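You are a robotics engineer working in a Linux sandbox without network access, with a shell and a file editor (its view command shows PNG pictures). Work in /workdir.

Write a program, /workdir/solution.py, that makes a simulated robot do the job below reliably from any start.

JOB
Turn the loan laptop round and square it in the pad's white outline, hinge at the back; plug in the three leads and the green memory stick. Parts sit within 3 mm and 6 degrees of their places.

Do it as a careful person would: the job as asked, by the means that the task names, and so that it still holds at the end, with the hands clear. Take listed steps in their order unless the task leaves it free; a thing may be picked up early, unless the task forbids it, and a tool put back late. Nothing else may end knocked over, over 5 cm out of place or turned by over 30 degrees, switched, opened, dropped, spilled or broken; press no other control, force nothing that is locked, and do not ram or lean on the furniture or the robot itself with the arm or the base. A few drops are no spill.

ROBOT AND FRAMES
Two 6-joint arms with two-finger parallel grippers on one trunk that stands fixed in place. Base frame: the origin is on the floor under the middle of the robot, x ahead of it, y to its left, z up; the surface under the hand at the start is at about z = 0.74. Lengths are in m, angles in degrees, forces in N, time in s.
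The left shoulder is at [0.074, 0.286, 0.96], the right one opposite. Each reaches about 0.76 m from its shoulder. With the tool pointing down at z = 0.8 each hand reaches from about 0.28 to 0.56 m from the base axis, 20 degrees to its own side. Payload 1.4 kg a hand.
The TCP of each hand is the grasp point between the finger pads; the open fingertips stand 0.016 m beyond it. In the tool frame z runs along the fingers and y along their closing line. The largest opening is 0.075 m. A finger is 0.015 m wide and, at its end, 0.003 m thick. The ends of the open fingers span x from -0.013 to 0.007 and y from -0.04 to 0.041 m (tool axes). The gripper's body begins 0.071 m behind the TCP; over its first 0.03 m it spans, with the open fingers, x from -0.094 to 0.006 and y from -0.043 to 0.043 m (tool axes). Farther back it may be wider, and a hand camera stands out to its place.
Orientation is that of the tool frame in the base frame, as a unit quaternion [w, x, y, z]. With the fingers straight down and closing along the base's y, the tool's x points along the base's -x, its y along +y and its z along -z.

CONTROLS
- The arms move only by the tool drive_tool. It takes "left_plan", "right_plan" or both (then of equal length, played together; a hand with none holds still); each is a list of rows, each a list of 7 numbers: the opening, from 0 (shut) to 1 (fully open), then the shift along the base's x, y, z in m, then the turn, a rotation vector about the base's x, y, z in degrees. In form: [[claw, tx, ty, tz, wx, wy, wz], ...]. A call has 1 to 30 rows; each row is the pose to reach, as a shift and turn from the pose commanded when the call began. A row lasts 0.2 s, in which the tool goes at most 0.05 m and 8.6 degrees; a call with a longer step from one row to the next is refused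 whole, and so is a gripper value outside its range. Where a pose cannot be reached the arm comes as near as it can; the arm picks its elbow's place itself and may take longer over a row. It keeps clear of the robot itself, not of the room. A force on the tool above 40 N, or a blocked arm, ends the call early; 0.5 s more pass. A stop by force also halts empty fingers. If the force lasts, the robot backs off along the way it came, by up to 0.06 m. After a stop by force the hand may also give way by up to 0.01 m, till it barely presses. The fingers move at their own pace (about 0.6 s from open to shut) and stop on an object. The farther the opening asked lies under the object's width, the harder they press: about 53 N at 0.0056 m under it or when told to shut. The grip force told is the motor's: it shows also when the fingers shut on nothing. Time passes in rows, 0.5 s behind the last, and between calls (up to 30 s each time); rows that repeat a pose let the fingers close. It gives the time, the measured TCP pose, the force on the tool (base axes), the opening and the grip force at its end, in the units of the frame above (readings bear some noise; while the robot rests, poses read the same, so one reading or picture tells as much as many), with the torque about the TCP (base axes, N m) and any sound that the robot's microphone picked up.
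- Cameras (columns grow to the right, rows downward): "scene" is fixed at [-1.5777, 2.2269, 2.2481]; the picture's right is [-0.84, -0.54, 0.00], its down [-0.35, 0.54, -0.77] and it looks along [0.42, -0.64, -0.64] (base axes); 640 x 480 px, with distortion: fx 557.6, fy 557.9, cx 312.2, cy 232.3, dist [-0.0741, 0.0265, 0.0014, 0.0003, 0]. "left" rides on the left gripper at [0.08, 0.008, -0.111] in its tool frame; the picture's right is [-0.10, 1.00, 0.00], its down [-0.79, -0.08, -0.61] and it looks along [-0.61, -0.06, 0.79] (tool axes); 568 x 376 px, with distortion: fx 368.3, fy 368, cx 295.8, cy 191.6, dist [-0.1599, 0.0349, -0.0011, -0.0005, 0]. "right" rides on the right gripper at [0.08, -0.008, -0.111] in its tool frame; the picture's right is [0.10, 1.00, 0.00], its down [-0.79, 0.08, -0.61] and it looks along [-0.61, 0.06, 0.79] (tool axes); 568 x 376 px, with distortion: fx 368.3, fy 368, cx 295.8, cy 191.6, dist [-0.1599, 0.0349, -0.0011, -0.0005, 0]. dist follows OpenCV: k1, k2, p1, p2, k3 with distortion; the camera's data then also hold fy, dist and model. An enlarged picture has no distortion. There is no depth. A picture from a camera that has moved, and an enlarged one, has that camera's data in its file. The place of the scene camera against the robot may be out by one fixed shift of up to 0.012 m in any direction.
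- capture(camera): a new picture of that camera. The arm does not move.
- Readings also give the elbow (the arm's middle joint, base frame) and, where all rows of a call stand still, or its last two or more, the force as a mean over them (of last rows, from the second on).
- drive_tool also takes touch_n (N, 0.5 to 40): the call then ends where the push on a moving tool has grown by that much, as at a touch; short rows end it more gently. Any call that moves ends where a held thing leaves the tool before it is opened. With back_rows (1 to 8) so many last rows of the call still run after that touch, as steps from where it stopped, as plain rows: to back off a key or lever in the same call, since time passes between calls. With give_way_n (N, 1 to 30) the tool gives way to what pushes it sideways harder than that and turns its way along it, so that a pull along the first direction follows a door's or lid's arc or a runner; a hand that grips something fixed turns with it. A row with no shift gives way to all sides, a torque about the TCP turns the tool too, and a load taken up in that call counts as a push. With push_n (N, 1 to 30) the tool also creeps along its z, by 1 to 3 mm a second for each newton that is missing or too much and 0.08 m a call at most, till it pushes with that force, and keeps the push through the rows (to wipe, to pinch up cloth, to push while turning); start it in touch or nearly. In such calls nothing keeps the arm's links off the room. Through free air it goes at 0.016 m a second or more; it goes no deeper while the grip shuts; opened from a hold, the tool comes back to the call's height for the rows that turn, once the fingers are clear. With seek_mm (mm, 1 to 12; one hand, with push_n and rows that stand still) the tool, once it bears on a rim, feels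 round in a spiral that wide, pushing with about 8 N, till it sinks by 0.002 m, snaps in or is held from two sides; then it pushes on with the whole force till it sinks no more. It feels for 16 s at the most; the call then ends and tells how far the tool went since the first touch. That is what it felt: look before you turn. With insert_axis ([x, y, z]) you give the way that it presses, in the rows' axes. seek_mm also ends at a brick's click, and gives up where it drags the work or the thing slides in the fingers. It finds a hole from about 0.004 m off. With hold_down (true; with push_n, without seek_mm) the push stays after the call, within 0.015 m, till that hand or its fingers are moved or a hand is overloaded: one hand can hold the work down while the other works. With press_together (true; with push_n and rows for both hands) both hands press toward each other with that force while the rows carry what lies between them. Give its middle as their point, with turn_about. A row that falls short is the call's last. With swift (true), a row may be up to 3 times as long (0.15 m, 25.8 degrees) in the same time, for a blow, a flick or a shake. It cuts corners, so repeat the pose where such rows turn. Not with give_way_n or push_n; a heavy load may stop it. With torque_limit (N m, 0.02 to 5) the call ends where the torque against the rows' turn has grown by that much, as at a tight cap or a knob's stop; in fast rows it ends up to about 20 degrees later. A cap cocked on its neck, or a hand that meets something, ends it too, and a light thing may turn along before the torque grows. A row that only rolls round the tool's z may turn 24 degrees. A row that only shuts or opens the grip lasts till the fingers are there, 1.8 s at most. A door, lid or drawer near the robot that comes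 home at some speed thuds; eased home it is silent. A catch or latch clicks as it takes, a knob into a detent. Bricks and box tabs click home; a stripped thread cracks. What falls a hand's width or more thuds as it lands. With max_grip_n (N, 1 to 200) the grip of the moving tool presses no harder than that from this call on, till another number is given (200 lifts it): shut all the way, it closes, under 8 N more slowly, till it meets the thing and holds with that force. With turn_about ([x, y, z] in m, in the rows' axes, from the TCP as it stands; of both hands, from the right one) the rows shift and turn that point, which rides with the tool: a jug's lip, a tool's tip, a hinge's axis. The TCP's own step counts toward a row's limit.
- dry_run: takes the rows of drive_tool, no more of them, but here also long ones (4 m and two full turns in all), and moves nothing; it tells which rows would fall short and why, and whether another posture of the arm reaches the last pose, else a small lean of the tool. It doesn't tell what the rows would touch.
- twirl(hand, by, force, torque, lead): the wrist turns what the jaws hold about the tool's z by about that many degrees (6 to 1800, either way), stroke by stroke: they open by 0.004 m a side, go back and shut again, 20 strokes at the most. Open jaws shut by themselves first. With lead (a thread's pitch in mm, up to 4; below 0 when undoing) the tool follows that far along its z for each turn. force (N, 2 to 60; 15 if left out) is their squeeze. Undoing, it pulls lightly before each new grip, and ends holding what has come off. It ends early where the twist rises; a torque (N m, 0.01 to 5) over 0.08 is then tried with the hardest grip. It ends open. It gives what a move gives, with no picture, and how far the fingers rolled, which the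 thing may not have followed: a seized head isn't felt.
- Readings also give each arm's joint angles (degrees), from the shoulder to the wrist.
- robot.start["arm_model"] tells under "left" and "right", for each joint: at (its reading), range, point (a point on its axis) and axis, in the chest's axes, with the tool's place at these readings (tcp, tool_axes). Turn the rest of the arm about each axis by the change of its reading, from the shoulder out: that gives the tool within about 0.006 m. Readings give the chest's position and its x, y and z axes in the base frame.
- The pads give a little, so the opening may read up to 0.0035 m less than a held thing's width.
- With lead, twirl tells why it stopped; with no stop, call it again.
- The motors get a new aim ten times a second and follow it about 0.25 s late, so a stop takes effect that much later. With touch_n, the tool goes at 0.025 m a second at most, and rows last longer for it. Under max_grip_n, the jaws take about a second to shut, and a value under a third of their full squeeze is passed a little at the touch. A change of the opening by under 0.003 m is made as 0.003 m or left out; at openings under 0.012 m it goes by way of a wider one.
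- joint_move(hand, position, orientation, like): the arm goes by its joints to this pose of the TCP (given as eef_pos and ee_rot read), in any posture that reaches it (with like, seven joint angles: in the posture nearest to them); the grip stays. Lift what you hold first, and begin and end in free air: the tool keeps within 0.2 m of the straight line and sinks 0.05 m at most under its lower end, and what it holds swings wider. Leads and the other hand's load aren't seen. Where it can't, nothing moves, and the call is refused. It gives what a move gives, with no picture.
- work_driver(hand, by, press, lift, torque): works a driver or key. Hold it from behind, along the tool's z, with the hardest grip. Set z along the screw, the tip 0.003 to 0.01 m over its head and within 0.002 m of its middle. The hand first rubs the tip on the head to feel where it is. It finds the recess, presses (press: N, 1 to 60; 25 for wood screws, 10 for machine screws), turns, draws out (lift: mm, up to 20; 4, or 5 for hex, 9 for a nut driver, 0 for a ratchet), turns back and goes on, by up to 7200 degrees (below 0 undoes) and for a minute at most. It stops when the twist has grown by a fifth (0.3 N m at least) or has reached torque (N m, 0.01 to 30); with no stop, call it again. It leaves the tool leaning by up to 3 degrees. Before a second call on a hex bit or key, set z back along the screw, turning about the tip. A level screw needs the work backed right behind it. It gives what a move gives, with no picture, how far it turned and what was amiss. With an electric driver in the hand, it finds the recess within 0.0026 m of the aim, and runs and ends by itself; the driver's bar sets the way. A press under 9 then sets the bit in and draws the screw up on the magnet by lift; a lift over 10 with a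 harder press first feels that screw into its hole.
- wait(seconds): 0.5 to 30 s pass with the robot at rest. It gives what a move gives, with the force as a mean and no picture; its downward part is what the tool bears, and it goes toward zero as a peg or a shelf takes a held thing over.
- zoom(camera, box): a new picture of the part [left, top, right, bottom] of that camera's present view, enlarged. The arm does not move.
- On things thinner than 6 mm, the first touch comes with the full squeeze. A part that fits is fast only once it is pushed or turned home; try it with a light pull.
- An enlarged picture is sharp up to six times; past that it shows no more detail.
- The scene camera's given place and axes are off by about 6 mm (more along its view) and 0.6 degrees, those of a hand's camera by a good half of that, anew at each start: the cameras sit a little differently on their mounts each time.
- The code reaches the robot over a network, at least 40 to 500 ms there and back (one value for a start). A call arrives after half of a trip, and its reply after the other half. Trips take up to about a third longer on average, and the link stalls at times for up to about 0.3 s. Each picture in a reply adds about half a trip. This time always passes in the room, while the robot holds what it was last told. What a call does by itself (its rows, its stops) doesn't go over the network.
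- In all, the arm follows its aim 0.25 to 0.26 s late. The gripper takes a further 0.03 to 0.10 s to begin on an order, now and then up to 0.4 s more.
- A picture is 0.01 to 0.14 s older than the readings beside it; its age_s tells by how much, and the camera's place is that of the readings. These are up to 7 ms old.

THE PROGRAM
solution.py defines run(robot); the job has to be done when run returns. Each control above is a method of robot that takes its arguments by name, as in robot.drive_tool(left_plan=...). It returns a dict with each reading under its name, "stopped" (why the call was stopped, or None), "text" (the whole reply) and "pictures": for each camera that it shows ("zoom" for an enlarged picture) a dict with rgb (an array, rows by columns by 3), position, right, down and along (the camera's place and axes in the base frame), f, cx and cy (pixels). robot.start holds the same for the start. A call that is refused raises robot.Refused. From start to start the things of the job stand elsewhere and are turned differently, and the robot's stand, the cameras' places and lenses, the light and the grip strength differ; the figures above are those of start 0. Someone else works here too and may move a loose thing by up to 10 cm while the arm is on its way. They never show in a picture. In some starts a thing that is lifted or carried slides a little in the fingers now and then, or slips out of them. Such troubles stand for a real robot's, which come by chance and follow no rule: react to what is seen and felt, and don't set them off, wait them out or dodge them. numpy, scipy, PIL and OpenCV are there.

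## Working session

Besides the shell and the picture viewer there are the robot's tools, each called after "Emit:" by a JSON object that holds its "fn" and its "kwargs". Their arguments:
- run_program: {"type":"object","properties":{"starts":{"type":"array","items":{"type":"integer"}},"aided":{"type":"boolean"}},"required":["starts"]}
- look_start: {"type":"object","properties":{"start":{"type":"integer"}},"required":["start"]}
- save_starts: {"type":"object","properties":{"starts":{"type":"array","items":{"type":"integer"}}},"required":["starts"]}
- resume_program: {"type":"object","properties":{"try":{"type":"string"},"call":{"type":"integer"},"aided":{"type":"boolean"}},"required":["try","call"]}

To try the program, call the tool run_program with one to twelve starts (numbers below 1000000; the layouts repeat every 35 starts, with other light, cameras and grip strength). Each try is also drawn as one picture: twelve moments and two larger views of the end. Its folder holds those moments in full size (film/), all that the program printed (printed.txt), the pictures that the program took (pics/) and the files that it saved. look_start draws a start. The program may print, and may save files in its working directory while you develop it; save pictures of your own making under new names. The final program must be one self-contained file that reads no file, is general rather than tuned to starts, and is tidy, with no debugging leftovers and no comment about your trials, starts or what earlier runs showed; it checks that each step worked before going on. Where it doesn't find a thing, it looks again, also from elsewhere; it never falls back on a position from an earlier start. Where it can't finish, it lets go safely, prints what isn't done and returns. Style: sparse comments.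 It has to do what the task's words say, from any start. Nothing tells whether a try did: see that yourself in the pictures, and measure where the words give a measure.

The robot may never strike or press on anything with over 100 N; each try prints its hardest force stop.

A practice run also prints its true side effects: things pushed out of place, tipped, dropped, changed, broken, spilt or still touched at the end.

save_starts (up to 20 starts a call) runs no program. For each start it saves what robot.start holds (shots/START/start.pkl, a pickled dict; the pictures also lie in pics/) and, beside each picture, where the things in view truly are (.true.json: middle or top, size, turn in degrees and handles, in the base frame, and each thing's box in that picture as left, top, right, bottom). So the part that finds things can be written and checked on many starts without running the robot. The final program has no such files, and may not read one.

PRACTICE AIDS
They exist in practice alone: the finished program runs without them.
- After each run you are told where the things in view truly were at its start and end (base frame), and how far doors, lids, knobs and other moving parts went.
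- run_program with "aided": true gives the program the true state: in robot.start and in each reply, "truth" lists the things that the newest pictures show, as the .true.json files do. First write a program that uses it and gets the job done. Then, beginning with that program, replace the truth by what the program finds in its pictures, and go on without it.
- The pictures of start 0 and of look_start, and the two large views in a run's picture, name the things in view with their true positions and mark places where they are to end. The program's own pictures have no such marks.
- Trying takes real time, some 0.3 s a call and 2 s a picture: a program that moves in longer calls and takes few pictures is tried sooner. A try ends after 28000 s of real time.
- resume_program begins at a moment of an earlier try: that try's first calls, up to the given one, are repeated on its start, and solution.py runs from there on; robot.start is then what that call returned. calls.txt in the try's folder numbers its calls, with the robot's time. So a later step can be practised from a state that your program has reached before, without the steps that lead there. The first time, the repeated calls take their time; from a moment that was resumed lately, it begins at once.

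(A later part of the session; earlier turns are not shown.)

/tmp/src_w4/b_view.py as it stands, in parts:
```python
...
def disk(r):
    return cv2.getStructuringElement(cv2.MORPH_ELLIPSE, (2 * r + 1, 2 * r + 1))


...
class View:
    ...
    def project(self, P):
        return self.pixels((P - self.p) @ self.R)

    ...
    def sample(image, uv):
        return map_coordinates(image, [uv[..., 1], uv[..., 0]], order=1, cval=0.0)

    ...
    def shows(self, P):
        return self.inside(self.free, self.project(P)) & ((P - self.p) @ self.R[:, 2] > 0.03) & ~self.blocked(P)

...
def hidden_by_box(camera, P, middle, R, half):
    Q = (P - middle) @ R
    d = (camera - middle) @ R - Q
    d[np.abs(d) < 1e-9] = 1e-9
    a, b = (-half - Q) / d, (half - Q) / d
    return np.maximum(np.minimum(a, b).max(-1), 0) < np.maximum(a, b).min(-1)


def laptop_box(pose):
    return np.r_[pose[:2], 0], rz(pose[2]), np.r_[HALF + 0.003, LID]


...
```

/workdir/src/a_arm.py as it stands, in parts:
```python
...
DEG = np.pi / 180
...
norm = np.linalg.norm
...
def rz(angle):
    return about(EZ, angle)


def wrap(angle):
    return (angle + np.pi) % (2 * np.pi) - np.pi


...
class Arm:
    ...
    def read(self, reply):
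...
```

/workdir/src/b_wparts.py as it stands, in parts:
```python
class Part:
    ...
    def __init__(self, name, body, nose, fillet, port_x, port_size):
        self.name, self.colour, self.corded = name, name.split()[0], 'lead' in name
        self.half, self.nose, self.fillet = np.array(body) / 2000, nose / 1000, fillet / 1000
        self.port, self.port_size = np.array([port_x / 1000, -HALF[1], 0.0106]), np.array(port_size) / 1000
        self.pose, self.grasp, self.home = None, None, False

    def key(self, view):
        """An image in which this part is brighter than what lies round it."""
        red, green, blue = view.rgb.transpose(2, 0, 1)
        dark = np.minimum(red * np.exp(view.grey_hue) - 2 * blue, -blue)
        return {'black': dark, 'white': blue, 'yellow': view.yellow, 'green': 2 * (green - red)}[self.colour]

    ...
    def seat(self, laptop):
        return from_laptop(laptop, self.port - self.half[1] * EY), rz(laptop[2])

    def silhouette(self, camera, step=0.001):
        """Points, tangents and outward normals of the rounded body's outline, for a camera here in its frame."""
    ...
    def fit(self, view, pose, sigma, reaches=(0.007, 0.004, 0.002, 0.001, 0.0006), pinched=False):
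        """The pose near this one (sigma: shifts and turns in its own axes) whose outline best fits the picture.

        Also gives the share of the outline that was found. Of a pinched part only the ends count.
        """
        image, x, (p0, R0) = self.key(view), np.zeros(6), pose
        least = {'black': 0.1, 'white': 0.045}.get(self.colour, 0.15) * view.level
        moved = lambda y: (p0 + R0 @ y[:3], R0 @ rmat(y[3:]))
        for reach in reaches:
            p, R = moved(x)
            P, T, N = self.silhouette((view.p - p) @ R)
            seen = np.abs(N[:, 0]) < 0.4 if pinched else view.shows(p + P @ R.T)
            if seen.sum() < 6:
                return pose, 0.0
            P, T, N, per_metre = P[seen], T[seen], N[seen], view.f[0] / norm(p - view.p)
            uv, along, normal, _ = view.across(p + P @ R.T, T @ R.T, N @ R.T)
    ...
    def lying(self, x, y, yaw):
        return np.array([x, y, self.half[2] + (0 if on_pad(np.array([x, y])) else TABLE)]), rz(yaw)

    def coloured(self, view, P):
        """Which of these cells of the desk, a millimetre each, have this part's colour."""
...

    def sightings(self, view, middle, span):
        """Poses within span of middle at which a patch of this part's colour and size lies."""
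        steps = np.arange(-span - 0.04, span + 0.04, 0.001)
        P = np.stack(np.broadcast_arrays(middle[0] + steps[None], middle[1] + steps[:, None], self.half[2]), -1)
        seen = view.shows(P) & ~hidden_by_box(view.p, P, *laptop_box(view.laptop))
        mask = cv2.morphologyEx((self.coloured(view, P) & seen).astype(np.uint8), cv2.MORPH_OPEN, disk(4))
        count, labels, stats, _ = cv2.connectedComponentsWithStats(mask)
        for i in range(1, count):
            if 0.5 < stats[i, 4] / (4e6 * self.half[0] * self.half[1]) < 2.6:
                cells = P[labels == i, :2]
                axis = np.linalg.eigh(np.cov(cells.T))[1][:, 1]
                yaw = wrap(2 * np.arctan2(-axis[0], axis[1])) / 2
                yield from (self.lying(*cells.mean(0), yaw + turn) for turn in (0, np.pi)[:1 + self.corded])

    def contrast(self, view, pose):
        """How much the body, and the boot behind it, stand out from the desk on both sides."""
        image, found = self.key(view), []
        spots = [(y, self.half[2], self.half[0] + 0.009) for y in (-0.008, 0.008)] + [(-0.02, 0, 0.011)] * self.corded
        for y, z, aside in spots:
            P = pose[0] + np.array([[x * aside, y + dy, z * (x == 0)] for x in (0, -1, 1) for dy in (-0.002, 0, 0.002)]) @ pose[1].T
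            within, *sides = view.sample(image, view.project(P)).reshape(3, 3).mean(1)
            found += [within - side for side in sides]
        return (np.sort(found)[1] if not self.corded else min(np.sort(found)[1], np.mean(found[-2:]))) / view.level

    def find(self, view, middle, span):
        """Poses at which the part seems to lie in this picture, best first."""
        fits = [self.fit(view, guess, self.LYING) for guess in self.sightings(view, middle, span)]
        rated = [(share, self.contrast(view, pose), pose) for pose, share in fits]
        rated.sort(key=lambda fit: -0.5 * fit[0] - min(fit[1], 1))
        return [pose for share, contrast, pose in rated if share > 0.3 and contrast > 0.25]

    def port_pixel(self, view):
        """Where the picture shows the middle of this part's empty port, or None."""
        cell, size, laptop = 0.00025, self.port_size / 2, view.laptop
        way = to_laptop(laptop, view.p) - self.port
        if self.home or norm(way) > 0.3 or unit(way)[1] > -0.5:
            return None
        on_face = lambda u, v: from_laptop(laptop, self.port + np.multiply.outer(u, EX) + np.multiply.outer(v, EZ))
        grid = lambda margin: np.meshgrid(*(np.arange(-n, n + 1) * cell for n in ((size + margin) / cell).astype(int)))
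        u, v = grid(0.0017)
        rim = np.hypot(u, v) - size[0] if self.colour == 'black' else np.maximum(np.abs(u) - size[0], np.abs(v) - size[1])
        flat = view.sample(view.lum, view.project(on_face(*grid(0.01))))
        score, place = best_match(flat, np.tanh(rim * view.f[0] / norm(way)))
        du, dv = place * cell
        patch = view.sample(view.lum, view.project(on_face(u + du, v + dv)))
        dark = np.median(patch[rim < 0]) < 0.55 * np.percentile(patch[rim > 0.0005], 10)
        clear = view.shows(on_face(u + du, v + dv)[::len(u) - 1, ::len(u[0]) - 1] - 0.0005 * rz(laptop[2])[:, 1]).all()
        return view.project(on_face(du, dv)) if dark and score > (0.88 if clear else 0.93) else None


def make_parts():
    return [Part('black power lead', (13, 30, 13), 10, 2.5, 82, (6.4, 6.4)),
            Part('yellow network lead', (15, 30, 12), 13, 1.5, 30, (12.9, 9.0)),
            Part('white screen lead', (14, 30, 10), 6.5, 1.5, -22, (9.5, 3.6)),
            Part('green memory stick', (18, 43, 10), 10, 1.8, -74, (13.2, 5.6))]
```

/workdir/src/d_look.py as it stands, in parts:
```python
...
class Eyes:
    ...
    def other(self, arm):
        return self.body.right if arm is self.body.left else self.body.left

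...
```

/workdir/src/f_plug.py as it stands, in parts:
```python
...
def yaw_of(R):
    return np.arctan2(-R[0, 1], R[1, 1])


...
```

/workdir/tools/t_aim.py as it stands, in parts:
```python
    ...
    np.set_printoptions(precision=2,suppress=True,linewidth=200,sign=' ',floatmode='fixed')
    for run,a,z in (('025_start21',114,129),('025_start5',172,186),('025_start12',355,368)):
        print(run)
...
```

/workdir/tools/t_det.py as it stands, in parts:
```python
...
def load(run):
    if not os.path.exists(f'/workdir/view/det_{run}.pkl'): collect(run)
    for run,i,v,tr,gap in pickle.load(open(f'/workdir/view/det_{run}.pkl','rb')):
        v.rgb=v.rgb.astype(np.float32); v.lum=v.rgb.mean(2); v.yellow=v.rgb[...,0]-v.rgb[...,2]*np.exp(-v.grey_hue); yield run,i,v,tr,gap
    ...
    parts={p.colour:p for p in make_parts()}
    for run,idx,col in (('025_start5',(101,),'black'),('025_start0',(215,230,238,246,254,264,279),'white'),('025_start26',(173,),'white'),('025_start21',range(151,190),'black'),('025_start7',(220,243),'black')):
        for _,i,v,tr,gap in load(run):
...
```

```bash
cd /workdir && cp -r src /tmp/src_w5 && python3 - <<'E'
import re
s=open('src/b_wparts.py').read()
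a=s.index("    def sightings("); b=s.index("    def port_pixel(")
new='''    def sightings(self, view, middle, span):
        """Poses within span of middle at which a patch of this part's colour and size lies."""
        steps = np.arange(-span - 0.04, span + 0.04, 0.001)
        P = np.stack(np.broadcast_arrays(middle[0] + steps[None], middle[1] + steps[:, None], self.half[2]), -1)
        seen = view.shows(P) & ~hidden_by_box(view.p, P, *laptop_box(view.laptop))
        mask = cv2.morphologyEx((self.coloured(view, P) & seen).astype(np.uint8), cv2.MORPH_OPEN, disk(4))
        count, labels, stats, _ = cv2.connectedComponentsWithStats(mask)
        for i in range(1, count):
            if 0.5 < stats[i, 4] / (4e6 * self.half[0] * self.half[1]) < 4:
                cells = P[labels == i, :2]
                axis = np.linalg.eigh(np.cov(cells.T))[1][:, 1]
                yaw = wrap(2 * np.arctan2(-axis[0], axis[1])) / 2
                slack = np.ptp(cells @ axis) / 2 - self.half[1]
                for shift in (0, -0.6 * slack, 0.6 * slack)[:3 if slack > 0.007 else 1]:
                    yield self.lying(*cells.mean(0) + shift * axis, yaw)

    def contrast(self, view, pose):
        """How much the body stands out from the desk on its worst side, and how much a boot behind it does."""
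        (p, R), image = pose, self.key(view) / view.level

        def shade(P):
            P = p + P @ R.T
            seen = view.shows(P)
            return np.median(view.sample(image, view.project(P[seen]))) if seen.sum() > 0.6 * len(P) else np.nan

        line = lambda x, y0, y1, z=0.0: np.linspace([x, y0, z], [x, y1, z], 7)
        P, _, N = self.silhouette((view.p - p) @ R)
        ring, flank = P + 0.004 * N, np.abs(P[:, 1]) < self.half[1] - 0.002
        body, end = shade(line(0, -0.008, 0.008, self.half[2])), self.half[1]
        sides = np.max([shade(ring[flank & (side * P[:, 0] > 0)]) for side in (-1, 1)])
        ends = [shade(line(x, y, y + 0.004)) for x, y in ((0, end + self.nose + 0.008), (-0.01, -end - 0.012), (0.01, -end - 0.012))]
        boot = [shade(line(x, -end - 0.022, -end - 0.01)) for x in (0, -0.011, 0.011)]
        return np.nan_to_num([body - np.maximum(sides, np.fmax(ends[0], np.fmin(*ends[1:]))), boot[0] - np.fmax(*boot[1:])])

    def find(self, view, middle, span):
        """Poses at which the part seems to lie in this picture, best first."""
        rated, least = [], self.least / 0.75
        for p, R in self.sightings(view, middle, span):
            for turn in (0, np.pi)[:1 + self.corded]:
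                pose, share = self.fit(view, (p, R @ rz(turn)), self.LYING)
                body, boot = self.contrast(view, pose)
                if share > 0.3 and body > least:
                    backward = self.corded * (1 - pose[1][1, 1]) / 2
                    rated.append((share + min(body, 1) + self.corded * np.clip(boot / body, -1, 1) - 0.6 * backward, pose))
        best = []
        for _, pose in sorted(rated, key=lambda item: -item[0]):
            if all(norm(pose[0] - other[0]) > 0.025 for other in best):
                best.append(pose)
        return best

'''
s=s[:a]+new+s[b:]
s=s.replace("""        least = {'black': 0.1, 'white': 0.045}.get(self.colour, 0.15) * view.level
""","""        least = self.least * view.level
""")
s=s.replace("""        self.pose, self.grasp, self.home = None, None, False
""","""        self.least = {'black': 0.1, 'white': 0.045}.get(self.colour, 0.15)
        self.pose, self.grasp, self.home = None, None, False
""")
open('src/b_wparts.py','w').write(s)
E
cat > tools/t_det2.py <<'E'
from t_det import *
import sys
parts={p.colour:p for p in make_parts()}
runs=sys.argv[1:] or ['024_start18','025_start0','025_start5','025_start7','025_start12','025_start21','025_start26']
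TP={c:[] for c in parts}; FP={c:[] for c in parts}; n=0
for run in runs:
    last=None
    for _,i,v,tr,gap in load(run):
        for col,t in tr.items():
            p=parts[col]
            ring=t[0]+np.array([[x,y,0] for x in (-0.016,0.016) for y in (-0.025,0.025)])@t[1].T
            vis=v.shows(ring).all() and norm(t[0]-v.p)<0.42
            F=p.find(v,np.array([0,-0.33]),0.22)
            F=[f for f in F if f[0][1]<-0.17 and norm(f[0]-p.seat(v.laptop)[0])>0.015]
            ok=[f for f in F if norm(f[0]-t[0])<0.012]
            for f in F:
                c=p.contrast(v,f)
                if norm(f[0]-t[0])<0.012:
                    dy=abs(wrap(yaw_of(f[1])-yaw_of(t[1])))/DEG; TP[col].append(c[0])
                    if dy>10: print('YAW',run,i,col,round(dy),vis,c)
                else: print('FP',run,i,col,f[0]*1000,round(yaw_of(f[1])/DEG),np.round(c,2).tolist(),'true',t[0]*1000,vis)
            if vis and not ok:
                pose,sh=p.fit(v,t,p.LYING); print('MISS',run,i,col,t[0]*1000,round(sh,2),np.round(p.contrast(v,pose),2).tolist(),[g[0]*1000 for g in p.sightings(v,t[0],0.02)],round(norm(t[0]-v.p),2),gap)
for c in TP: print(c,len(TP[c]),np.round(np.percentile(TP[c],[0,5,50]),2).tolist())
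E
time ./py tools/t_det2.py
```

```text
FP 024_start18 75 black [  -6.9 -295.5    5.2] -1 [0.8700000047683716, 0.6000000238418579] true [ 123. -334.    5.] True
YAW 024_start18 75 white 179 False [0.5 0. ]
FP 024_start18 117 white [  58.1 -235.9    4.1] -90 [0.12999999523162842, 0.009999999776482582] true [ -21.2 -282.3    4. ] False
FP 024_start18 117 white [ 117.  -235.8    4. ] -90 [0.25, -0.15000000596046448] true [ -21.2 -282.3    4. ] False
FP 024_start18 163 white [ 115.  -235.7    3.9] -90 [0.17000000178813934, -0.10999999940395355] true [ -21.2 -282.3    4. ] False
YAW 025_start0 16 black 14 False [1.3 0. ]
MISS 025_start0 123 yellow [  82.2 -299.5    5. ] 0.97 [0.0, 2.62] [array([  83.2, -304. ,    5. ])] 0.28 0.0
FP 025_start0 126 white [ 215.9 -250.7    3.8] 90 [0.14000000059604645, -0.07999999821186066] true [ -12.2 -343.3    4. ] False
MISS 025_start0 169 yellow [  82.2 -299.5    5. ] 0.94 [0.0, 2.48] [array([  82. , -303.1,    5. ])] 0.29 0.0
FP 025_start0 169 white [ 120.2 -235.6    4. ] -90 [0.47999998927116394, -0.17000000178813934] true [ -12.2 -343.3    4. ] False
FP 025_start0 172 white [ 211.1 -248.9    3.8] -90 [0.1899999976158142, -0.009999999776482582] true [ -12.2 -343.3    4. ] False
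FP 025_start0 215 white [ 117.7 -235.5    4. ] -90 [0.3199999928474426, -0.17000000178813934] true [ -12.2 -343.3    4. ] False
FP 025_start0 220 white [ 120.3 -231.9    4. ] 90 [0.10999999940395355, -0.029999999329447746] true [ -12.2 -343.3    4. ] False
FP 025_start0 230 white [ 124.3 -235.5    4. ] 90 [0.11, 0.0] true [ -12.2 -343.3    4. ] False
FP 025_start0 238 white [ 158.7 -252.8    3.8] 90 [0.57, 0.0] true [ -12.2 -343.3    4. ] True
FP 025_start0 243 white [ 124.3 -238.8    3.9] 90 [0.23999999463558197, -0.009999999776482582] true [ -12.2 -343.3    4. ] True
FP 025_start0 251 white [ 116.5 -231.9    4.1] 90 [0.1599999964237213, -0.029999999329447746] true [ -12.2 -343.3    4. ] False
FP 025_start0 264 white [ 124.9 -235.6    4. ] 90 [0.24, 0.0] true [ -12.2 -343.3    4. ] False
FP 025_start0 269 white [ 118.6 -231.9    4. ] 91 [0.10999999940395355, -0.05000000074505806] true [ -12.2 -343.3    4. ] False
FP 025_start0 279 white [ 124.5 -235.6    4. ] 90 [0.16, 0.0] true [ -12.2 -343.3    4. ] False
FP 025_start0 287 white [ 156.6 -252.7    3.8] 90 [0.61, 0.0] true [ -12.2 -343.3    4. ] True
FP 025_start5 101 black [ 112.6 -313.1    5.5] 157 [1.17, 0.0] true [ 115. -301.    5.] False
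YAW 025_start5 106 white 14 False [0.9 0. ]
FP 025_start5 106 white [  78.7 -321.1    3.9] -175 [0.17000000178813934, 0.009999999776482582] true [   4.2 -304.3    4. ] False
FP 025_start5 116 black [ 107.9 -311.5    5.5] 155 [1.17, 0.0] true [ 115. -301.    5.] False
FP 025_start5 121 white [  77.7 -320.8    3.9] -174 [0.07000000029802322, 0.009999999776482582] true [   4.2 -304.3    4. ] False
YAW 025_start5 136 white 14 False [0.8 0. ]
FP 025_start5 136 white [  80.6 -322.2    4. ] 22 [0.12, 0.0] true [   4.2 -304.3    4. ] False
FP 025_start5 146 black [ 108.  -311.     5.5] 155 [1.16, 0.0] true [ 115. -301.    5.] False
FP 025_start5 151 white [  78.5 -325.7    3.8] -175 [0.07000000029802322, 0.009999999776482582] true [   4.2 -304.3    4. ] True
FP 025_start5 207 white [ 209.5 -355.2    4. ] 94 [0.2199999988079071, 0.009999999776482582] true [   4.2 -304.3    4. ] True
FP 025_start5 210 white [  92.  -295.6    4.2] -134 [0.25, -0.029999999329447746] true [   4.2 -304.3    4. ] True
FP 025_start5 257 black [-225.3 -248.4    5.6] 0 [0.14000000059604645, 0.0] true [ 119. -252.    5.] False
FP 025_start7 127 black [ 144.  -309.7    5.6] -3 [1.159999966621399, 1.25] true [ 154. -296.    5.] False
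FP 025_start7 127 white [ 142.1 -400.5    4. ] -107 [0.15000000596046448, -0.05000000074505806] true [ -42.8 -319.3    4. ] False
YAW 025_start7 130 yellow 23 False [1.5 0. ]
FP 025_start7 181 black [  99.6 -241.5    5.8] 17 [0.25999999046325684, 1.2899999618530273] true [  94. -228.    7.] False
FP 025_start7 189 white [-243.9 -257.     4. ] 180 [0.09000000357627869, -0.019999999552965164] true [ -42.8 -319.3    4. ] False
YAW 025_start7 199 yellow 167 False [2.5 0. ]
FP 025_start7 199 white [ -23.  -300.4    4.1] 27 [0.14000000059604645, -0.05999999865889549] true [ -42.8 -319.3    4. ] False
FP 025_start7 207 black [  99.8 -243.4    5.6] 16 [0.25999999046325684, 1.340000033378601] true [  94. -228.    7.] False
FP 025_start7 235 white [ -62.4 -364.5    4.1] 4 [0.05999999865889549, -0.03999999910593033] true [ -42.8 -319.3    4. ] False
FP 025_start7 243 black [  94.3 -247.2    5.7] 18 [0.27000001072883606, 0.2800000011920929] true [  89. -235.    7.] True
MISS 025_start7 243 black [  89. -235.    7.] 0.83 [0.3199999928474426, 0.9700000286102295] [array([  96.2, -249.6,    5.5]), array([  84.8, -218.7,    6.5])] 0.17 0.035
FP 025_start7 248 white [-245.9 -259.     4. ] 16 [0.07000000029802322, -0.05999999865889549] true [ -42.8 -319.3    4. ] False
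FP 025_start7 266 white [-176.9 -175.4    5.8] -180 [0.05999999865889549, -0.12999999523162842] true [ -42.8 -319.3    4. ] False
FP 025_start7 274 white [ -65.8 -357.2    4.1] 179 [0.20999999344348907, -0.09000000357627869] true [ -42.8 -319.3    4. ] True
FP 025_start7 289 white [-244.2 -256.9    3.9] -175 [0.10000000149011612, 0.009999999776482582] true [ -42.8 -319.3    4. ] False
FP 025_start7 292 black [  92.6 -282.2    5.1] 13 [1.600000023841858, -0.7900000214576721] true [  89. -235.    7.] False
FP 025_start7 295 white [-246.5 -286.9    4. ] 77 [0.20999999344348907, -0.03999999910593033] true [ -42.8 -319.3    4. ] True
MISS 025_start7 295 white [ -42.8 -319.3    4. ] 0.53 [0.77, 0.0] [array([  12.5, -322.6,    4. ]), array([  12.5, -328.3,    4. ]), array([  12.5, -316.9,    4. ]), array([ -28.2, -314.6,    4. ]), array([ -21.8, -311.7,    4. ]), array([ -34.6, -317.5,    4. ])] 0.29 0.035
FP 025_start7 298 black [  94.9 -249.3    5.5] 15 [0.9599999785423279, 1.3600000143051147] true [  89. -235.    7.] False
FP 025_start7 310 black [  92.3 -282.2    5.1] 13 [1.5199999809265137, -0.8299999833106995] true [  89. -235.    7.] False
MISS 025_start7 310 white [ -42.8 -319.3    4. ] 0.54 [0.6800000071525574, 0.5400000214576721] [array([ -65.6, -357. ,    4. ]), array([ -65.2, -361.4,    4. ]), array([ -65.9, -352.7,    4. ]), array([  12.3, -324.4,    4. ]), array([  12.3, -329.8,    4. ]), array([  12.3, -319. ,    4. ]), array([ -30.5, -315.4,    4. ]), array([ -36.9, -321.9,    4. ]), array([ -24.2, -309. ,    4. ])] 0.36 0.035
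MISS 025_start7 313 white [ -42.8 -319.3    4. ] 0.55 [0.77, 0.0] [array([  12.5, -322.6,    4. ]), array([  12.5, -328.3,    4. ]), array([  12.5, -316.9,    4. ]), array([ -28. , -314.5,    4. ]), array([ -21.5, -311.8,    4. ]), array([ -34.5, -317.3,    4. ])] 0.29 0.035
FP 025_start7 316 black [  94.7 -247.7    5.5] 17 [0.8399999737739563, 1.1299999952316284] true [  89. -235.    7.] False
FP 025_start7 319 black [-224.2 -405.1    5.6] -180 [0.1599999964237213, -0.009999999776482582] true [  89. -235.    7.] True
MISS 025_start7 331 white [ -42.8 -319.3    4. ] 0.57 [0.77, 0.0] [array([  12.5, -322.7,    4. ]), array([  12.5, -328.4,    4. ]), array([  12.5, -317. ,    4. ]), array([ -28.1, -314.3,    4. ]), array([ -21.5, -311.6,    4. ]), array([ -34.7, -317.1,    4. ])] 0.29 0.035
FP 025_start7 334 black [  95.7 -247.3    5.6] 22 [0.949999988079071, -0.2800000011920929] true [  89. -235.    7.] False
FP 025_start7 337 white [ -56.5 -372.     4. ] -164 [0.15000000596046448, 0.009999999776482582] true [ -42.8 -319.3    4. ] False
FP 025_start7 343 white [-245.1 -257.7    3.9] 2 [0.07000000029802322, -0.029999999329447746] true [ -42.8 -319.3    4. ] False
FP 025_start7 343 white [ -18.8 -311.     4. ] -155 [0.12999999523162842, 0.009999999776482582] true [ -42.8 -319.3    4. ] False
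FP 025_start7 346 white [ -65.9 -355.8    4.1] -178 [0.2199999988079071, -0.05000000074505806] true [ -42.8 -319.3    4. ] True
MISS 025_start7 346 white [ -42.8 -319.3    4. ] 0.56 [0.6399999856948853, 0.46000000834465027] [array([ -65.4, -357.7,    4. ]), array([ -64.6, -362. ,    4. ]), array([ -66.3, -353.4,    4. ]), array([  12.5, -324.7,    4. ]), array([  12.5, -329.8,    4. ]), array([  12.5, -319.6,    4. ]), array([ -29., -315.,    4.]), array([ -23.2, -310.3,    4. ]), array([ -34.9, -319.6,    4. ])] 0.36 0.035
FP 025_start7 349 black [  92.3 -264.2    5.3] -173 [0.6700000166893005, -0.03999999910593033] true [  89. -235.    7.] True
MISS 025_start7 349 white [ -42.8 -319.3    4. ] 0.48 [0.79, 0.0] [array([  12.5, -322.6,    4. ]), array([  12.5, -328.3,    4. ]), array([  12.5, -316.9,    4. ]), array([ -28.1, -314.5,    4. ]), array([ -21.8, -312.3,    4. ]), array([ -34.5, -316.8,    4. ])] 0.29 0.035
FP 025_start7 352 black [  95.7 -248.5    5.5] 21 [0.6899999976158142, 0.5299999713897705] true [  89. -235.    7.] False
YAW 025_start7 358 black 97 False [ 0.4 -0. ]
FP 025_start7 361 white [-246.3 -256.7    3.9] -177 [0.10999999940395355, 0.019999999552965164] true [ -42.8 -319.3    4. ] False
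FP 025_start7 364 white [ -65.3 -355.4    4.1] -180 [0.1599999964237213, -0.10999999940395355] true [ -42.8 -319.3    4. ] True
MISS 025_start7 367 white [ -42.8 -319.3    4. ] 0.53 [0.76, 0.0] [array([  12.5, -322.6,    4. ]), array([  12.5, -328.3,    4. ]), array([  12.5, -316.9,    4. ]), array([ -28.2, -314.1,    4. ]), array([ -21.9, -311.3,    4. ]), array([ -34.6, -316.9,    4. ])] 0.29 0.035
FP 025_start7 370 black [  96.  -249.2    5.5] 20 [0.3199999928474426, 0.7099999785423279] true [  89. -235.    7.] False
YAW 025_start7 376 black 98 False [ 0.6 -0. ]
FP 025_start7 379 white [ -14.4 -313.1    4. ] 14 [0.06, 0.0] true [ -42.8 -319.3    4. ] False
FP 025_start7 382 black [  92.8 -281.9    5.1] 12 [1.690000057220459, -1.0700000524520874] true [  89. -235.    7.] False
FP 025_start7 385 black [  92.  -263.     5.3] -173 [0.6399999856948853, -0.019999999552965164] true [  89. -235.    7.] True
MISS 025_start7 385 white [ -42.8 -319.3    4. ] 0.49 [0.78, 0.0] [array([  12.5, -322.6,    4. ]), array([  12.5, -328.3,    4. ]), array([  12.5, -316.9,    4. ]), array([ -28.2, -314.4,    4. ]), array([ -21.9, -311.7,    4. ]), array([ -34.5, -317.2,    4. ])] 0.29 0.035
FP 025_start7 388 black [  95.  -245.3    5.6] 23 [0.8199999928474426, -0.4000000059604645] true [  89. -235.    7.] False
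FP 025_start7 391 white [ -56.2 -371.2    4.1] -165 [0.15000000596046448, -0.009999999776482582] true [ -42.8 -319.3    4. ] False
FP 025_start7 400 white [ -66.3 -353.6    3.9] -177 [0.15000000596046448, -0.03999999910593033] true [ -42.8 -319.3    4. ] True
MISS 025_start7 400 white [ -42.8 -319.3    4. ] 0.57 [0.7099999785423279, 0.5799999833106995] [array([ -65. , -357.9,    4. ]), array([ -64.4, -362.1,    4. ]), array([ -65.7, -353.6,    4. ]), array([  12.5, -324.7,    4. ]), array([  12.5, -329.2,    4. ]), array([  12.5, -320.2,    4. ]), array([ -29.9, -314.1,    4. ]), array([ -24. , -308.6,    4. ]), array([ -35.8, -319.6,    4. ])] 0.36 0.035
FP 025_start7 403 black [  92.  -263.     5.3] -173 [0.6700000166893005, -0.07000000029802322] true [  89. -235.    7.] True
MISS 025_start7 403 white [ -42.8 -319.3    4. ] 0.51 [0.73, 0.0] [array([  12.5, -322.6,    4. ]), array([  12.5, -328.3,    4. ]), array([  12.5, -316.9,    4. ]), array([ -27.9, -314.2,    4. ]), array([ -21.4, -311.4,    4. ]), array([ -34.4, -317. ,    4. ])] 0.29 0.035
FP 025_start7 418 white [ -65.1 -356.3    4.1] -178 [0.14000000059604645, -0.07000000029802322] true [ -42.8 -319.3    4. ] True
FP 025_start7 421 black [  92.1 -263.2    5.3] -172 [0.6000000238418579, -0.009999999776482582] true [  89. -235.    7.] True
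MISS 025_start7 421 white [ -42.8 -319.3    4. ] 0.51 [0.76, 0.0] [array([  12.5, -322.6,    4. ]), array([  12.5, -328.3,    4. ]), array([  12.5, -316.9,    4. ]), array([ -28. , -314.3,    4. ]), array([ -21.5, -311.7,    4. ]), array([ -34.4, -316.9,    4. ])] 0.29 0.035
FP 025_start7 424 black [  95.9 -247.8    5.6] 22 [0.8199999928474426, -0.33000001311302185] true [  89. -235.    7.] False
YAW 025_start7 430 yellow 179 False [ 2.8 -0. ]
FP 025_start7 436 black [  92.7 -281.     5.1] -167 [1.62, 0.0] true [  89. -235.    7.] False
FP 025_start7 436 white [ -65.9 -355.1    4.1] -176 [0.1899999976158142, -0.019999999552965164] true [ -42.8 -319.3    4. ] True
MISS 025_start7 436 white [ -42.8 -319.3    4. ] 0.57 [0.6399999856948853, 0.550000011920929] [array([ -65.3, -357.2,    4. ]), array([ -64.7, -361.7,    4. ]), array([ -65.9, -352.7,    4. ]), array([  12.5, -324.4,    4. ]), array([  12.5, -329.2,    4. ]), array([  12.5, -319.6,    4. ]), array([ -28.5, -314.6,    4. ]), array([ -22.9, -310.1,    4. ]), array([ -34.1, -319.1,    4. ])] 0.36 0.035
FP 025_start7 439 black [  92.1 -263.8    5.3] -172 [0.6100000143051147, -0.0] true [  89. -235.    7.] True
MISS 025_start7 439 white [ -42.8 -319.3    4. ] 0.49 [0.77, 0.0] [array([  12.5, -322.7,    4. ]), array([  12.5, -328.4,    4. ]), array([  12.5, -317. ,    4. ]), array([ -28.2, -315.5,    4. ]), array([ -21.6, -312.7,    4. ]), array([ -34.8, -318.3,    4. ])] 0.29 0.035
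FP 025_start7 442 black [  95.7 -246.4    5.6] -156 [0.36, 0.0] true [  89. -235.    7.] False
FP 025_start12 131 black [ 227.4 -345.4    4.9] -34 [1.4, 0.0] true [ 154. -303.    5.] False
FP 025_start12 131 white [ -11.6 -307.5    4. ] -165 [0.09000000357627869, -0.03999999910593033] true [ -31.1 -324.3    4. ] False
FP 025_start12 163 white [ -16.4 -403.7    4. ] 6 [0.07000000029802322, 0.0] true [ -31.1 -324.3    4. ] True
MISS 025_start12 163 white [ -31.1 -324.3    4. ] 0.46 [0.6399999856948853, -0.44999998807907104] [array([ -16.6, -374.4,    4. ]), array([  21.8, -317.4,    4. ]), array([  22.7, -340.7,    4. ]), array([  20.9, -294.1,    4. ])] 0.29 0.0
FP 025_start12 200 black [ 125.9 -275.5    5.3] 157 [0.75, 0.0] true [ 140. -248.    5.] False
FP 025_start12 205 black [ 122.6 -275.7    5.1] 155 [0.8600000143051147, 0.1599999964237213] true [ 140. -248.    5.] False
MISS 025_start12 220 white [ -31.1 -324.3    4. ] 0.62 [0.6700000166893005, 0.49000000953674316] [array([ -15.6, -375.5,    4. ]), array([  22.9, -337.6,    4. ]), array([  23., -349.,    4.]), array([  22.7, -326.2,    4. ]), array([  17.7, -270.3,    4. ])] 0.29 0.0
FP 025_start12 229 white [ 151.2 -228.1    4. ] 77 [0.20000000298023224, 0.029999999329447746] true [ -31.1 -324.3    4. ] False
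FP 025_start12 229 white [ -10.2 -308.8    4. ] -165 [0.09000000357627869, -0.05999999865889549] true [ -31.1 -324.3    4. ] False
FP 025_start12 244 white [ -15.7 -376.8    4. ] -5 [0.15000000596046448, -0.5699999928474426] true [ -31.1 -324.3    4. ] True
MISS 025_start12 244 white [ -31.1 -324.3    4. ] 0.69 [0.6700000166893005, 0.4099999964237213] [array([  22.7, -337.9,    4. ]), array([  22.8, -349.9,    4. ]), array([  22.6, -325.9,    4. ]), array([  18.8, -271.3,    4. ])] 0.29 0.0
FP 025_start12 268 white [ -15.5 -381.6    4. ] -3 [0.11999999731779099, -0.7699999809265137] true [ -31.1 -324.3    4. ] True
< truncated lines 107-114 >
...lse
FP 025_start12 452 black [ 121.5 -277.6    5.2] 162 [1.100000023841858, 1.2000000476837158] true [ 141. -241.    5.] False
FP 025_start12 452 black [ 188.  -361.6    5.8] -92 [0.5400000214576721, 0.9200000166893005] true [ 141. -241.    5.] False
FP 025_start12 477 black [ 126.2 -267.8    5.3] 154 [0.6899999976158142, 0.0] true [ 141. -241.    5.] False
FP 025_start12 502 black [ 121.6 -277.8    5.2] 161 [1.1200000047683716, 1.1699999570846558] true [ 141. -241.    5.] False
FP 025_start12 527 black [ 123.  -274.4    5.2] 161 [0.9200000166893005, 1.0700000524520874] true [ 141. -241.    5.] False
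FP 025_start12 552 black [ 121.5 -277.2    5.2] 161 [1.0, 0.0] true [ 141. -241.    5.] False
FP 025_start12 577 black [ 122.2 -274.6    5.2] 160 [0.9700000286102295, 0.0] true [ 141. -241.    5.] False
FP 025_start12 602 black [ 123.5 -272.     5.2] 162 [0.949999988079071, 1.1299999952316284] true [ 141. -241.    5.] False
FP 025_start12 627 black [ 121.7 -277.5    5.2] 162 [1.1399999856948853, 1.2300000190734863] true [ 141. -241.    5.] False
FP 025_start12 652 black [ 121.2 -278.7    5.2] 162 [1.190000057220459, 0.3400000035762787] true [ 141. -241.    5.] False
FP 025_start21 106 white [ 208.7 -250.8    3.8] -89 [0.07999999821186066, 0.0] true [ -47.1 -340.3    4. ] False
FP 025_start21 184 white [-247.  -282.4    4. ] 46 [0.10000000149011612, -0.4099999964237213] true [ -47.1 -340.3    4. ] True
FP 025_start21 190 black [ 202.5 -414.1    5.4] -51 [0.7400000095367432, 0.5099999904632568] true [ 134. -326.    5.] False
FP 025_start21 190 white [ 165.  -429.8    3.9] -91 [0.5699999928474426, -0.029999999329447746] true [ -47.1 -340.3    4. ] True
YAW 025_start21 199 yellow 177 False [0.8 0. ]
FP 025_start21 199 white [ 165.1 -432.4    3.8] -90 [0.9100000262260437, -0.029999999329447746] true [ -47.1 -340.3    4. ] False
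FP 025_start21 199 white [ 235.8 -394.2    4. ] 123 [0.38999998569488525, -0.0] true [ -47.1 -340.3    4. ] False
FP 025_start21 202 white [-244.3 -284.1    4. ] 45 [0.10000000149011612, -0.3799999952316284] true [ -47.1 -340.3    4. ] True
FP 025_start21 208 white [ 163.1 -429.8    3.9] -91 [0.5099999904632568, -0.019999999552965164] true [ -47.1 -340.3    4. ] True
FP 025_start21 208 white [ 234.2 -388.6    3.9] 124 [0.05999999865889549, 0.0] true [ -47.1 -340.3    4. ] True
FP 025_start21 217 black [ 204.  -419.6    5.5] -51 [0.9200000166893005, 0.9800000190734863] true [ 134. -326.    5.] True
FP 025_start21 217 white [ 167.6 -432.4    4. ] -90 [0.8999999761581421, -0.019999999552965164] true [ -47.1 -340.3    4. ] False
FP 025_start21 220 white [-247.4 -281.5    4. ] 46 [0.10999999940395355, -0.3499999940395355] true [ -47.1 -340.3    4. ] True
FP 025_start21 226 black [ 201.8 -413.4    5.4] -51 [0.6499999761581421, 0.3700000047683716] true [ 134. -326.    5.] False
FP 025_start21 226 white [ 163.6 -429.4    3.9] -91 [0.6299999952316284, -0.05000000074505806] true [ -47.1 -340.3    4. ] True
FP 025_start21 235 black [ 204.7 -418.5    5.5] -52 [0.8899999856948853, 0.8600000143051147] true [ 134. -326.    5.] True
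FP 025_start21 235 white [ 165.3 -431.3    3.8] -93 [0.8899999856948853, 0.009999999776482582] true [ -47.1 -340.3    4. ] False
FP 025_start21 235 white [ 236.1 -393.8    4. ] 124 [0.36000001430511475, -0.009999999776482582] true [ -47.1 -340.3    4. ] False
FP 025_start21 238 white [-247.1 -281.4    4.1] 45 [0.09000000357627869, -0.36000001430511475] true [ -47.1 -340.3    4. ] True
FP 025_start21 244 white [ 164.4 -429.9    4. ] -91 [0.5600000023841858, -0.05999999865889549] true [ -47.1 -340.3    4. ] True
FP 025_start21 253 black [ 204.3 -419.2    5.5] -52 [1.0199999809265137, 0.9900000095367432] true [ 134. -326.    5.] True
FP 025_start21 253 white [ 160.5 -432.1    4. ] -91 [0.699999988079071, -0.05000000074505806] true [ -47.1 -340.3    4. ] False
FP 025_start21 253 white [ 236.  -393.9    4. ] 124 [0.3400000035762787, 0.0] true [ -47.1 -340.3    4. ] False
FP 025_start21 256 white [-244.5 -286.5    4. ] 45 [0.07999999821186066, -0.4000000059604645] true [ -47.1 -340.3    4. ] True
FP 025_start21 262 white [ 164.  -429.6    3.9] -91 [0.6299999952316284, -0.029999999329447746] true [ -47.1 -340.3    4. ] True
FP 025_start21 271 white [ 169.2 -431.5    4. ] -93 [0.6499999761581421, 0.0] true [ -47.1 -340.3    4. ] False
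FP 025_start21 271 white [ 234.9 -394.3    4. ] 123 [0.3700000047683716, 0.0] true [ -47.1 -340.3    4. ] False
FP 025_start21 274 white [-245.2 -284.8    4. ] 45 [0.10000000149011612, -0.4000000059604645] true [ -47.1 -340.3    4. ] True
FP 025_start21 280 white [ 164.4 -429.8    3.9] -91 [0.5899999737739563, -0.019999999552965164] true [ -47.1 -340.3    4. ] True
FP 025_start21 292 white [-244.6 -285.6    4. ] 45 [0.10999999940395355, -0.4000000059604645] true [ -47.1 -340.3    4. ] True
FP 025_start21 298 white [ 163.6 -429.5    3.9] -91 [0.6000000238418579, -0.029999999329447746] true [ -47.1 -340.3    4. ] True
FP 025_start21 307 white [ 168.1 -432.     4. ] -90 [0.8600000143051147, 0.0] true [ -47.1 -340.3    4. ] False
FP 025_start21 307 white [ 235.6 -394.     4. ] 125 [0.36000001430511475, -0.0] true [ -47.1 -340.3    4. ] False
FP 025_start21 310 white [-245.  -284.5    4. ] 45 [0.07999999821186066, -0.4000000059604645] true [ -47.1 -340.3    4. ] True
FP 025_start21 316 white [ 163.3 -429.8    3.9] -91 [0.47999998927116394, -0.05000000074505806] true [ -47.1 -340.3    4. ] True
FP 025_start21 325 white [ 166.5 -432.4    4. ] -90 [0.8999999761581421, -0.05000000074505806] true [ -47.1 -340.3    4. ] False
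FP 025_start21 325 white [ 235.5 -393.9    4. ] 124 [0.3700000047683716, 0.009999999776482582] true [ -47.1 -340.3    4. ] False
FP 025_start21 328 white [-244.3 -285.2    4.1] 45 [0.10000000149011612, -0.4000000059604645] true [ -47.1 -340.3    4. ] True
FP 025_start21 334 white [ 165.3 -429.7    4. ] -91 [0.6700000166893005, -0.009999999776482582] true [ -47.1 -340.3    4. ] True
FP 025_start21 343 white [ 168.3 -431.6    4. ] -90 [0.8799999952316284, -0.009999999776482582] true [ -47.1 -340.3    4. ] False
FP 025_start21 346 white [-245.1 -284.7    4. ] 45 [0.10000000149011612, -0.4000000059604645] true [ -47.1 -340.3    4. ] True
FP 025_start21 352 white [ 164.5 -429.8    3.9] -91 [0.5400000214576721, -0.029999999329447746] true [ -47.1 -340.3    4. ] True
FP 025_start21 361 black [ 205.3 -418.3    5.6] -52 [0.9800000190734863, 0.75] true [ 134. -326.    5.] True
FP 025_start21 361 white [ 166.  -432.2    3.9] -91 [0.9399999976158142, -0.019999999552965164] true [ -47.1 -340.3    4. ] False
FP 025_start21 361 white [ 236.8 -393.3    4. ] 124 [0.4000000059604645, 0.009999999776482582] true [ -47.1 -340.3    4. ] False
FP 025_start21 364 white [-244.7 -284.5    4. ] 45 [0.09000000357627869, -0.38999998569488525] true [ -47.1 -340.3    4. ] True
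FP 025_start21 370 black [ 204.  -411.8    5.5] -54 [0.6600000262260437, -0.23999999463558197] true [ 134. -326.    5.] False
FP 025_start21 370 white [ 164.9 -429.6    4. ] -91 [0.5299999713897705, -0.03999999910593033] true [ -47.1 -340.3    4. ] True
FP 025_start21 379 white [ 165.8 -432.     3.8] -90 [0.8600000143051147, -0.019999999552965164] true [ -47.1 -340.3    4. ] False
FP 025_start21 379 white [ 235.9 -393.3    4.1] 124 [0.3700000047683716, -0.009999999776482582] true [ -47.1 -340.3    4. ] False
FP 025_start21 382 white [-244.6 -284.7    4. ] 45 [0.10999999940395355, -0.4300000071525574] true [ -47.1 -340.3    4. ] True
FP 025_start21 388 white [ 162.9 -429.9    3.8] -91 [0.46000000834465027, -0.03999999910593033] true [ -47.1 -340.3    4. ] True
FP 025_start26 75 white [ -38.2 -235.9    4.1] 90 [0.11999999731779099, 0.019999999552965164] true [ -37.8 -278.3    4. ] False
FP 025_start26 78 black [ -24.7 -299.1    5.3] -11 [1.0299999713897705, 0.41999998688697815] true [  95. -319.    5.] False
FP 025_start26 78 white [ -43.7 -267.6    4. ] 173 [0.20999999344348907, -0.20999999344348907] true [ -37.8 -278.3    4. ] True
MISS 025_start26 78 white [ -37.8 -278.3    4. ] 0.47 [0.699999988079071, -0.09000000357627869] [array([ -12.6, -320.9,    4. ]), array([ -38.8, -258. ,    4. ]), array([ -42.3, -264.9,    4. ]), array([ -35.4, -251. ,    4. ])] 0.26 0.035
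FP 025_start26 127 white [ -38.  -236.1    4.1] 90 [0.10000000149011612, 0.019999999552965164] true [ -37.8 -278.3    4. ] False
FP 025_start26 130 white [ -43.2 -263.3    4.6] -8 [0.07000000029802322, -0.1899999976158142] true [ -37.8 -278.3    4. ] False
FP 025_start26 130 white [ 140.2 -251.8    3.3] 88 [0.10999999940395355, -0.07999999821186066] true [ -37.8 -278.3    4. ] False
FP 025_start26 194 white [ 129.  -236.6    4. ] -107 [0.05999999865889549, 0.03999999910593033] true [ -37.8 -278.3    4. ] False
FP 025_start26 200 white [ 124.4 -238.1    4. ] 63 [0.6800000071525574, 0.03999999910593033] true [ -37.8 -278.3    4. ] True
FP 025_start26 203 white [ 119.4 -233.2    4. ] 90 [0.25, 0.019999999552965164] true [ -37.8 -278.3    4. ] False
FP 025_start26 206 white [ 128.7 -238.8    4. ] 63 [0.27000001072883606, 0.019999999552965164] true [ -37.8 -278.3    4. ] False
FP 025_start26 212 white [ 125.8 -233.4    3.9] 90 [0.4000000059604645, 0.05000000074505806] true [ -37.8 -278.3    4. ] False
FP 025_start26 218 white [ 126.2 -238.7    4. ] 63 [0.6800000071525574, 0.019999999552965164] true [ -37.8 -278.3    4. ] True
FP 025_start26 221 white [ 123.1 -233.8    4. ] 75 [0.11999999731779099, 0.0] true [ -37.8 -278.3    4. ] False
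FP 025_start26 224 white [ 126.9 -237.8    4. ] 63 [0.3100000023841858, -0.0] true [ -37.8 -278.3    4. ] False
FP 025_start26 230 white [ 118.7 -233.3    4. ] 90 [0.3499999940395355, 0.029999999329447746] true [ -37.8 -278.3    4. ] False
FP 025_start26 236 white [ 124.6 -233.     4. ] 90 [0.4300000071525574, -0.009999999776482582] true [ -37.8 -278.3    4. ] False
FP 025_start26 239 white [ 129.9 -237.1    4. ] 90 [0.5899999737739563, 0.009999999776482582] true [ -37.8 -278.3    4. ] True
FP 025_start26 248 white [ 123.9 -233.4    4. ] 90 [0.3799999952316284, 0.019999999552965164] true [ -37.8 -278.3    4. ] False
FP 025_start26 254 white [ 126.  -238.8    4. ] 63 [0.6899999976158142, 0.009999999776482582] true [ -37.8 -278.3    4. ] True
FP 025_start26 257 white [ 120.3 -233.5    4. ] 81 [0.11999999731779099, 0.03999999910593033] true [ -37.8 -278.3    4. ] False
FP 025_start26 260 white [ 127.6 -238.6    4. ] 90 [0.3100000023841858, -0.05000000074505806] true [ -37.8 -278.3    4. ] False
FP 025_start26 266 white [ 119.9 -233.7    4.1] 86 [0.5799999833106995, 0.029999999329447746] true [ -37.8 -278.3    4. ] False
FP 025_start26 272 white [ 132.8 -232.8    4.1] 90 [0.14000000059604645, -0.0] true [ -37.8 -278.3    4. ] False
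FP 025_start26 275 white [ 124.5 -238.     4. ] 63 [0.6800000071525574, -0.019999999552965164] true [ -37.8 -278.3    4. ] True
FP 025_start26 278 white [ 130.1 -239.8    4. ] 63 [0.41999998688697815, -0.029999999329447746] true [ -37.8 -278.3    4. ] False
FP 025_start26 284 white [ 125.9 -235.2    3.9] 80 [0.07999999821186066, -0.019999999552965164] true [ -37.8 -278.3    4. ] False
FP 025_start26 290 white [ 124.5 -233.6    4. ] 90 [0.3499999940395355, -0.009999999776482582] true [ -37.8 -278.3    4. ] False
FP 025_start26 293 white [ 124.6 -237.2    4.1] 90 [0.4099999964237213, -0.009999999776482582] true [ -37.8 -278.3    4. ] True
FP 025_start26 296 white [ 127.6 -238.2    4. ] 63 [0.3700000047683716, 0.0] true [ -37.8 -278.3    4. ] False
FP 025_start26 302 white [ 126.  -233.3    3.8] 90 [0.30000001192092896, 0.07999999821186066] true [ -37.8 -278.3    4. ] False
FP 025_start26 308 white [ 123.  -232.6    4. ] 90 [0.4300000071525574, -0.009999999776482582] true [ -37.8 -278.3    4. ] False
FP 025_start26 311 white [ 129.1 -240.2    4. ] 63 [0.6200000047683716, -0.019999999552965164] true [ -37.8 -278.3    4. ] True
FP 025_start26 314 white [ 126.1 -237.5    4.1] 62 [0.41999998688697815, -0.05000000074505806] true [ -37.8 -278.3    4. ] False
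FP 025_start26 320 white [ 119.4 -234.2    4. ] 84 [0.17000000178813934, 0.09000000357627869] true [ -37.8 -278.3    4. ] False
FP 025_start26 329 white [ 121.6 -231.8    4.2] 90 [0.49000000953674316, 0.019999999552965164] true [ -37.8 -278.3    4. ] False
FP 025_start26 332 white [ 126.1 -238.7    4. ] 90 [0.18000000715255737, -0.029999999329447746] true [ -37.8 -278.3    4. ] False
FP 025_start26 338 white [ 118.2 -233.3    4. ] 90 [0.28999999165534973, 0.03999999910593033] true [ -37.8 -278.3    4. ] False
FP 025_start26 344 white [ 126. -235.    4.] 75 [0.05999999865889549, 0.009999999776482582] true [ -37.8 -278.3    4. ] False
FP 025_start26 347 white [ 128.1 -239.7    4. ] 63 [0.6800000071525574, 0.019999999552965164] true [ -37.8 -278.3    4. ] True
FP 025_start26 350 white [ 127.5 -238.2    4. ] 62 [0.33000001311302185, 0.0] true [ -37.8 -278.3    4. ] False
FP 025_start26 356 white [ 122.9 -233.3    4. ] 90 [0.5, 0.029999999329447746] true [ -37.8 -278.3    4. ] False
FP 025_start26 362 white [ 123.7 -237.6    4. ] 62 [0.6800000071525574, 0.009999999776482582] true [ -37.8 -278.3    4. ] True
FP 025_start26 365 white [ 123.4 -232.4    4. ] 90 [0.41999998688697815, 0.0] true [ -37.8 -278.3    4. ] False
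FP 025_start26 368 white [ 123.6 -238.8    3.9] 90 [0.2800000011920929, -0.019999999552965164] true [ -37.8 -278.3    4. ] False
FP 025_start26 374 white [ 118.9 -233.4    4. ] 90 [0.46000000834465027, 0.03999999910593033] true [ -37.8 -278.3    4. ] False
FP 025_start26 380 white [ 126.8 -239.1    4. ] 63 [0.6800000071525574, 0.019999999552965164] true [ -37.8 -278.3    4. ] True
FP 025_start26 383 white [ 124.5 -232.9    3.9] 84 [0.15000000596046448, 0.009999999776482582] true [ -37.8 -278.3    4. ] False
FP 025_start26 386 white [ 127. -238.    4.] 63 [0.36000001430511475, 0.0] true [ -37.8 -278.3    4. ] False
FP 025_start26 392 white [ 121.6 -233.4    4. ] 90 [0.4399999976158142, 0.019999999552965164] true [ -37.8 -278.3    4. ] False
FP 025_start26 398 white [ 125.8 -233.3    4.1] 90 [0.2800000011920929, -0.009999999776482582] true [ -37.8 -278.3    4. ] False
FP 025_start26 401 white [ 128.8 -240.2    4. ] 63 [0.6299999952316284, -0.0] true [ -37.8 -278.3    4. ] True
FP 025_start26 404 white [ 129.9 -239.5    4. ] 63 [0.28999999165534973, 0.0] true [ -37.8 -278.3    4. ] False
FP 025_start26 410 white [ 118.  -233.4    4. ] 90 [0.3499999940395355, 0.03999999910593033] true [ -37.8 -278.3    4. ] False
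FP 025_start26 416 white [ 124.5 -233.1    4. ] 90 [0.38999998569488525, 0.009999999776482582] true [ -37.8 -278.3    4. ] False
FP 025_start26 419 white [ 121.1 -237.1    4.1] 90 [0.3400000035762787, -0.019999999552965164] true [ -37.8 -278.3    4. ] True
FP 025_start26 422 white [ 124.7 -238.6    4. ] 90 [0.23000000417232513, -0.019999999552965164] true [ -37.8 -278.3    4. ] False
black 153 [0.17, 0.49, 0.98]
yellow 176 [0.78, 1.67, 2.42]
white 141 [0.22, 0.54, 0.77]
green 121 [1.17, 1.6, 1.94]
real	2m55.789s
user	2m46.502s
sys	0m8.382s
```

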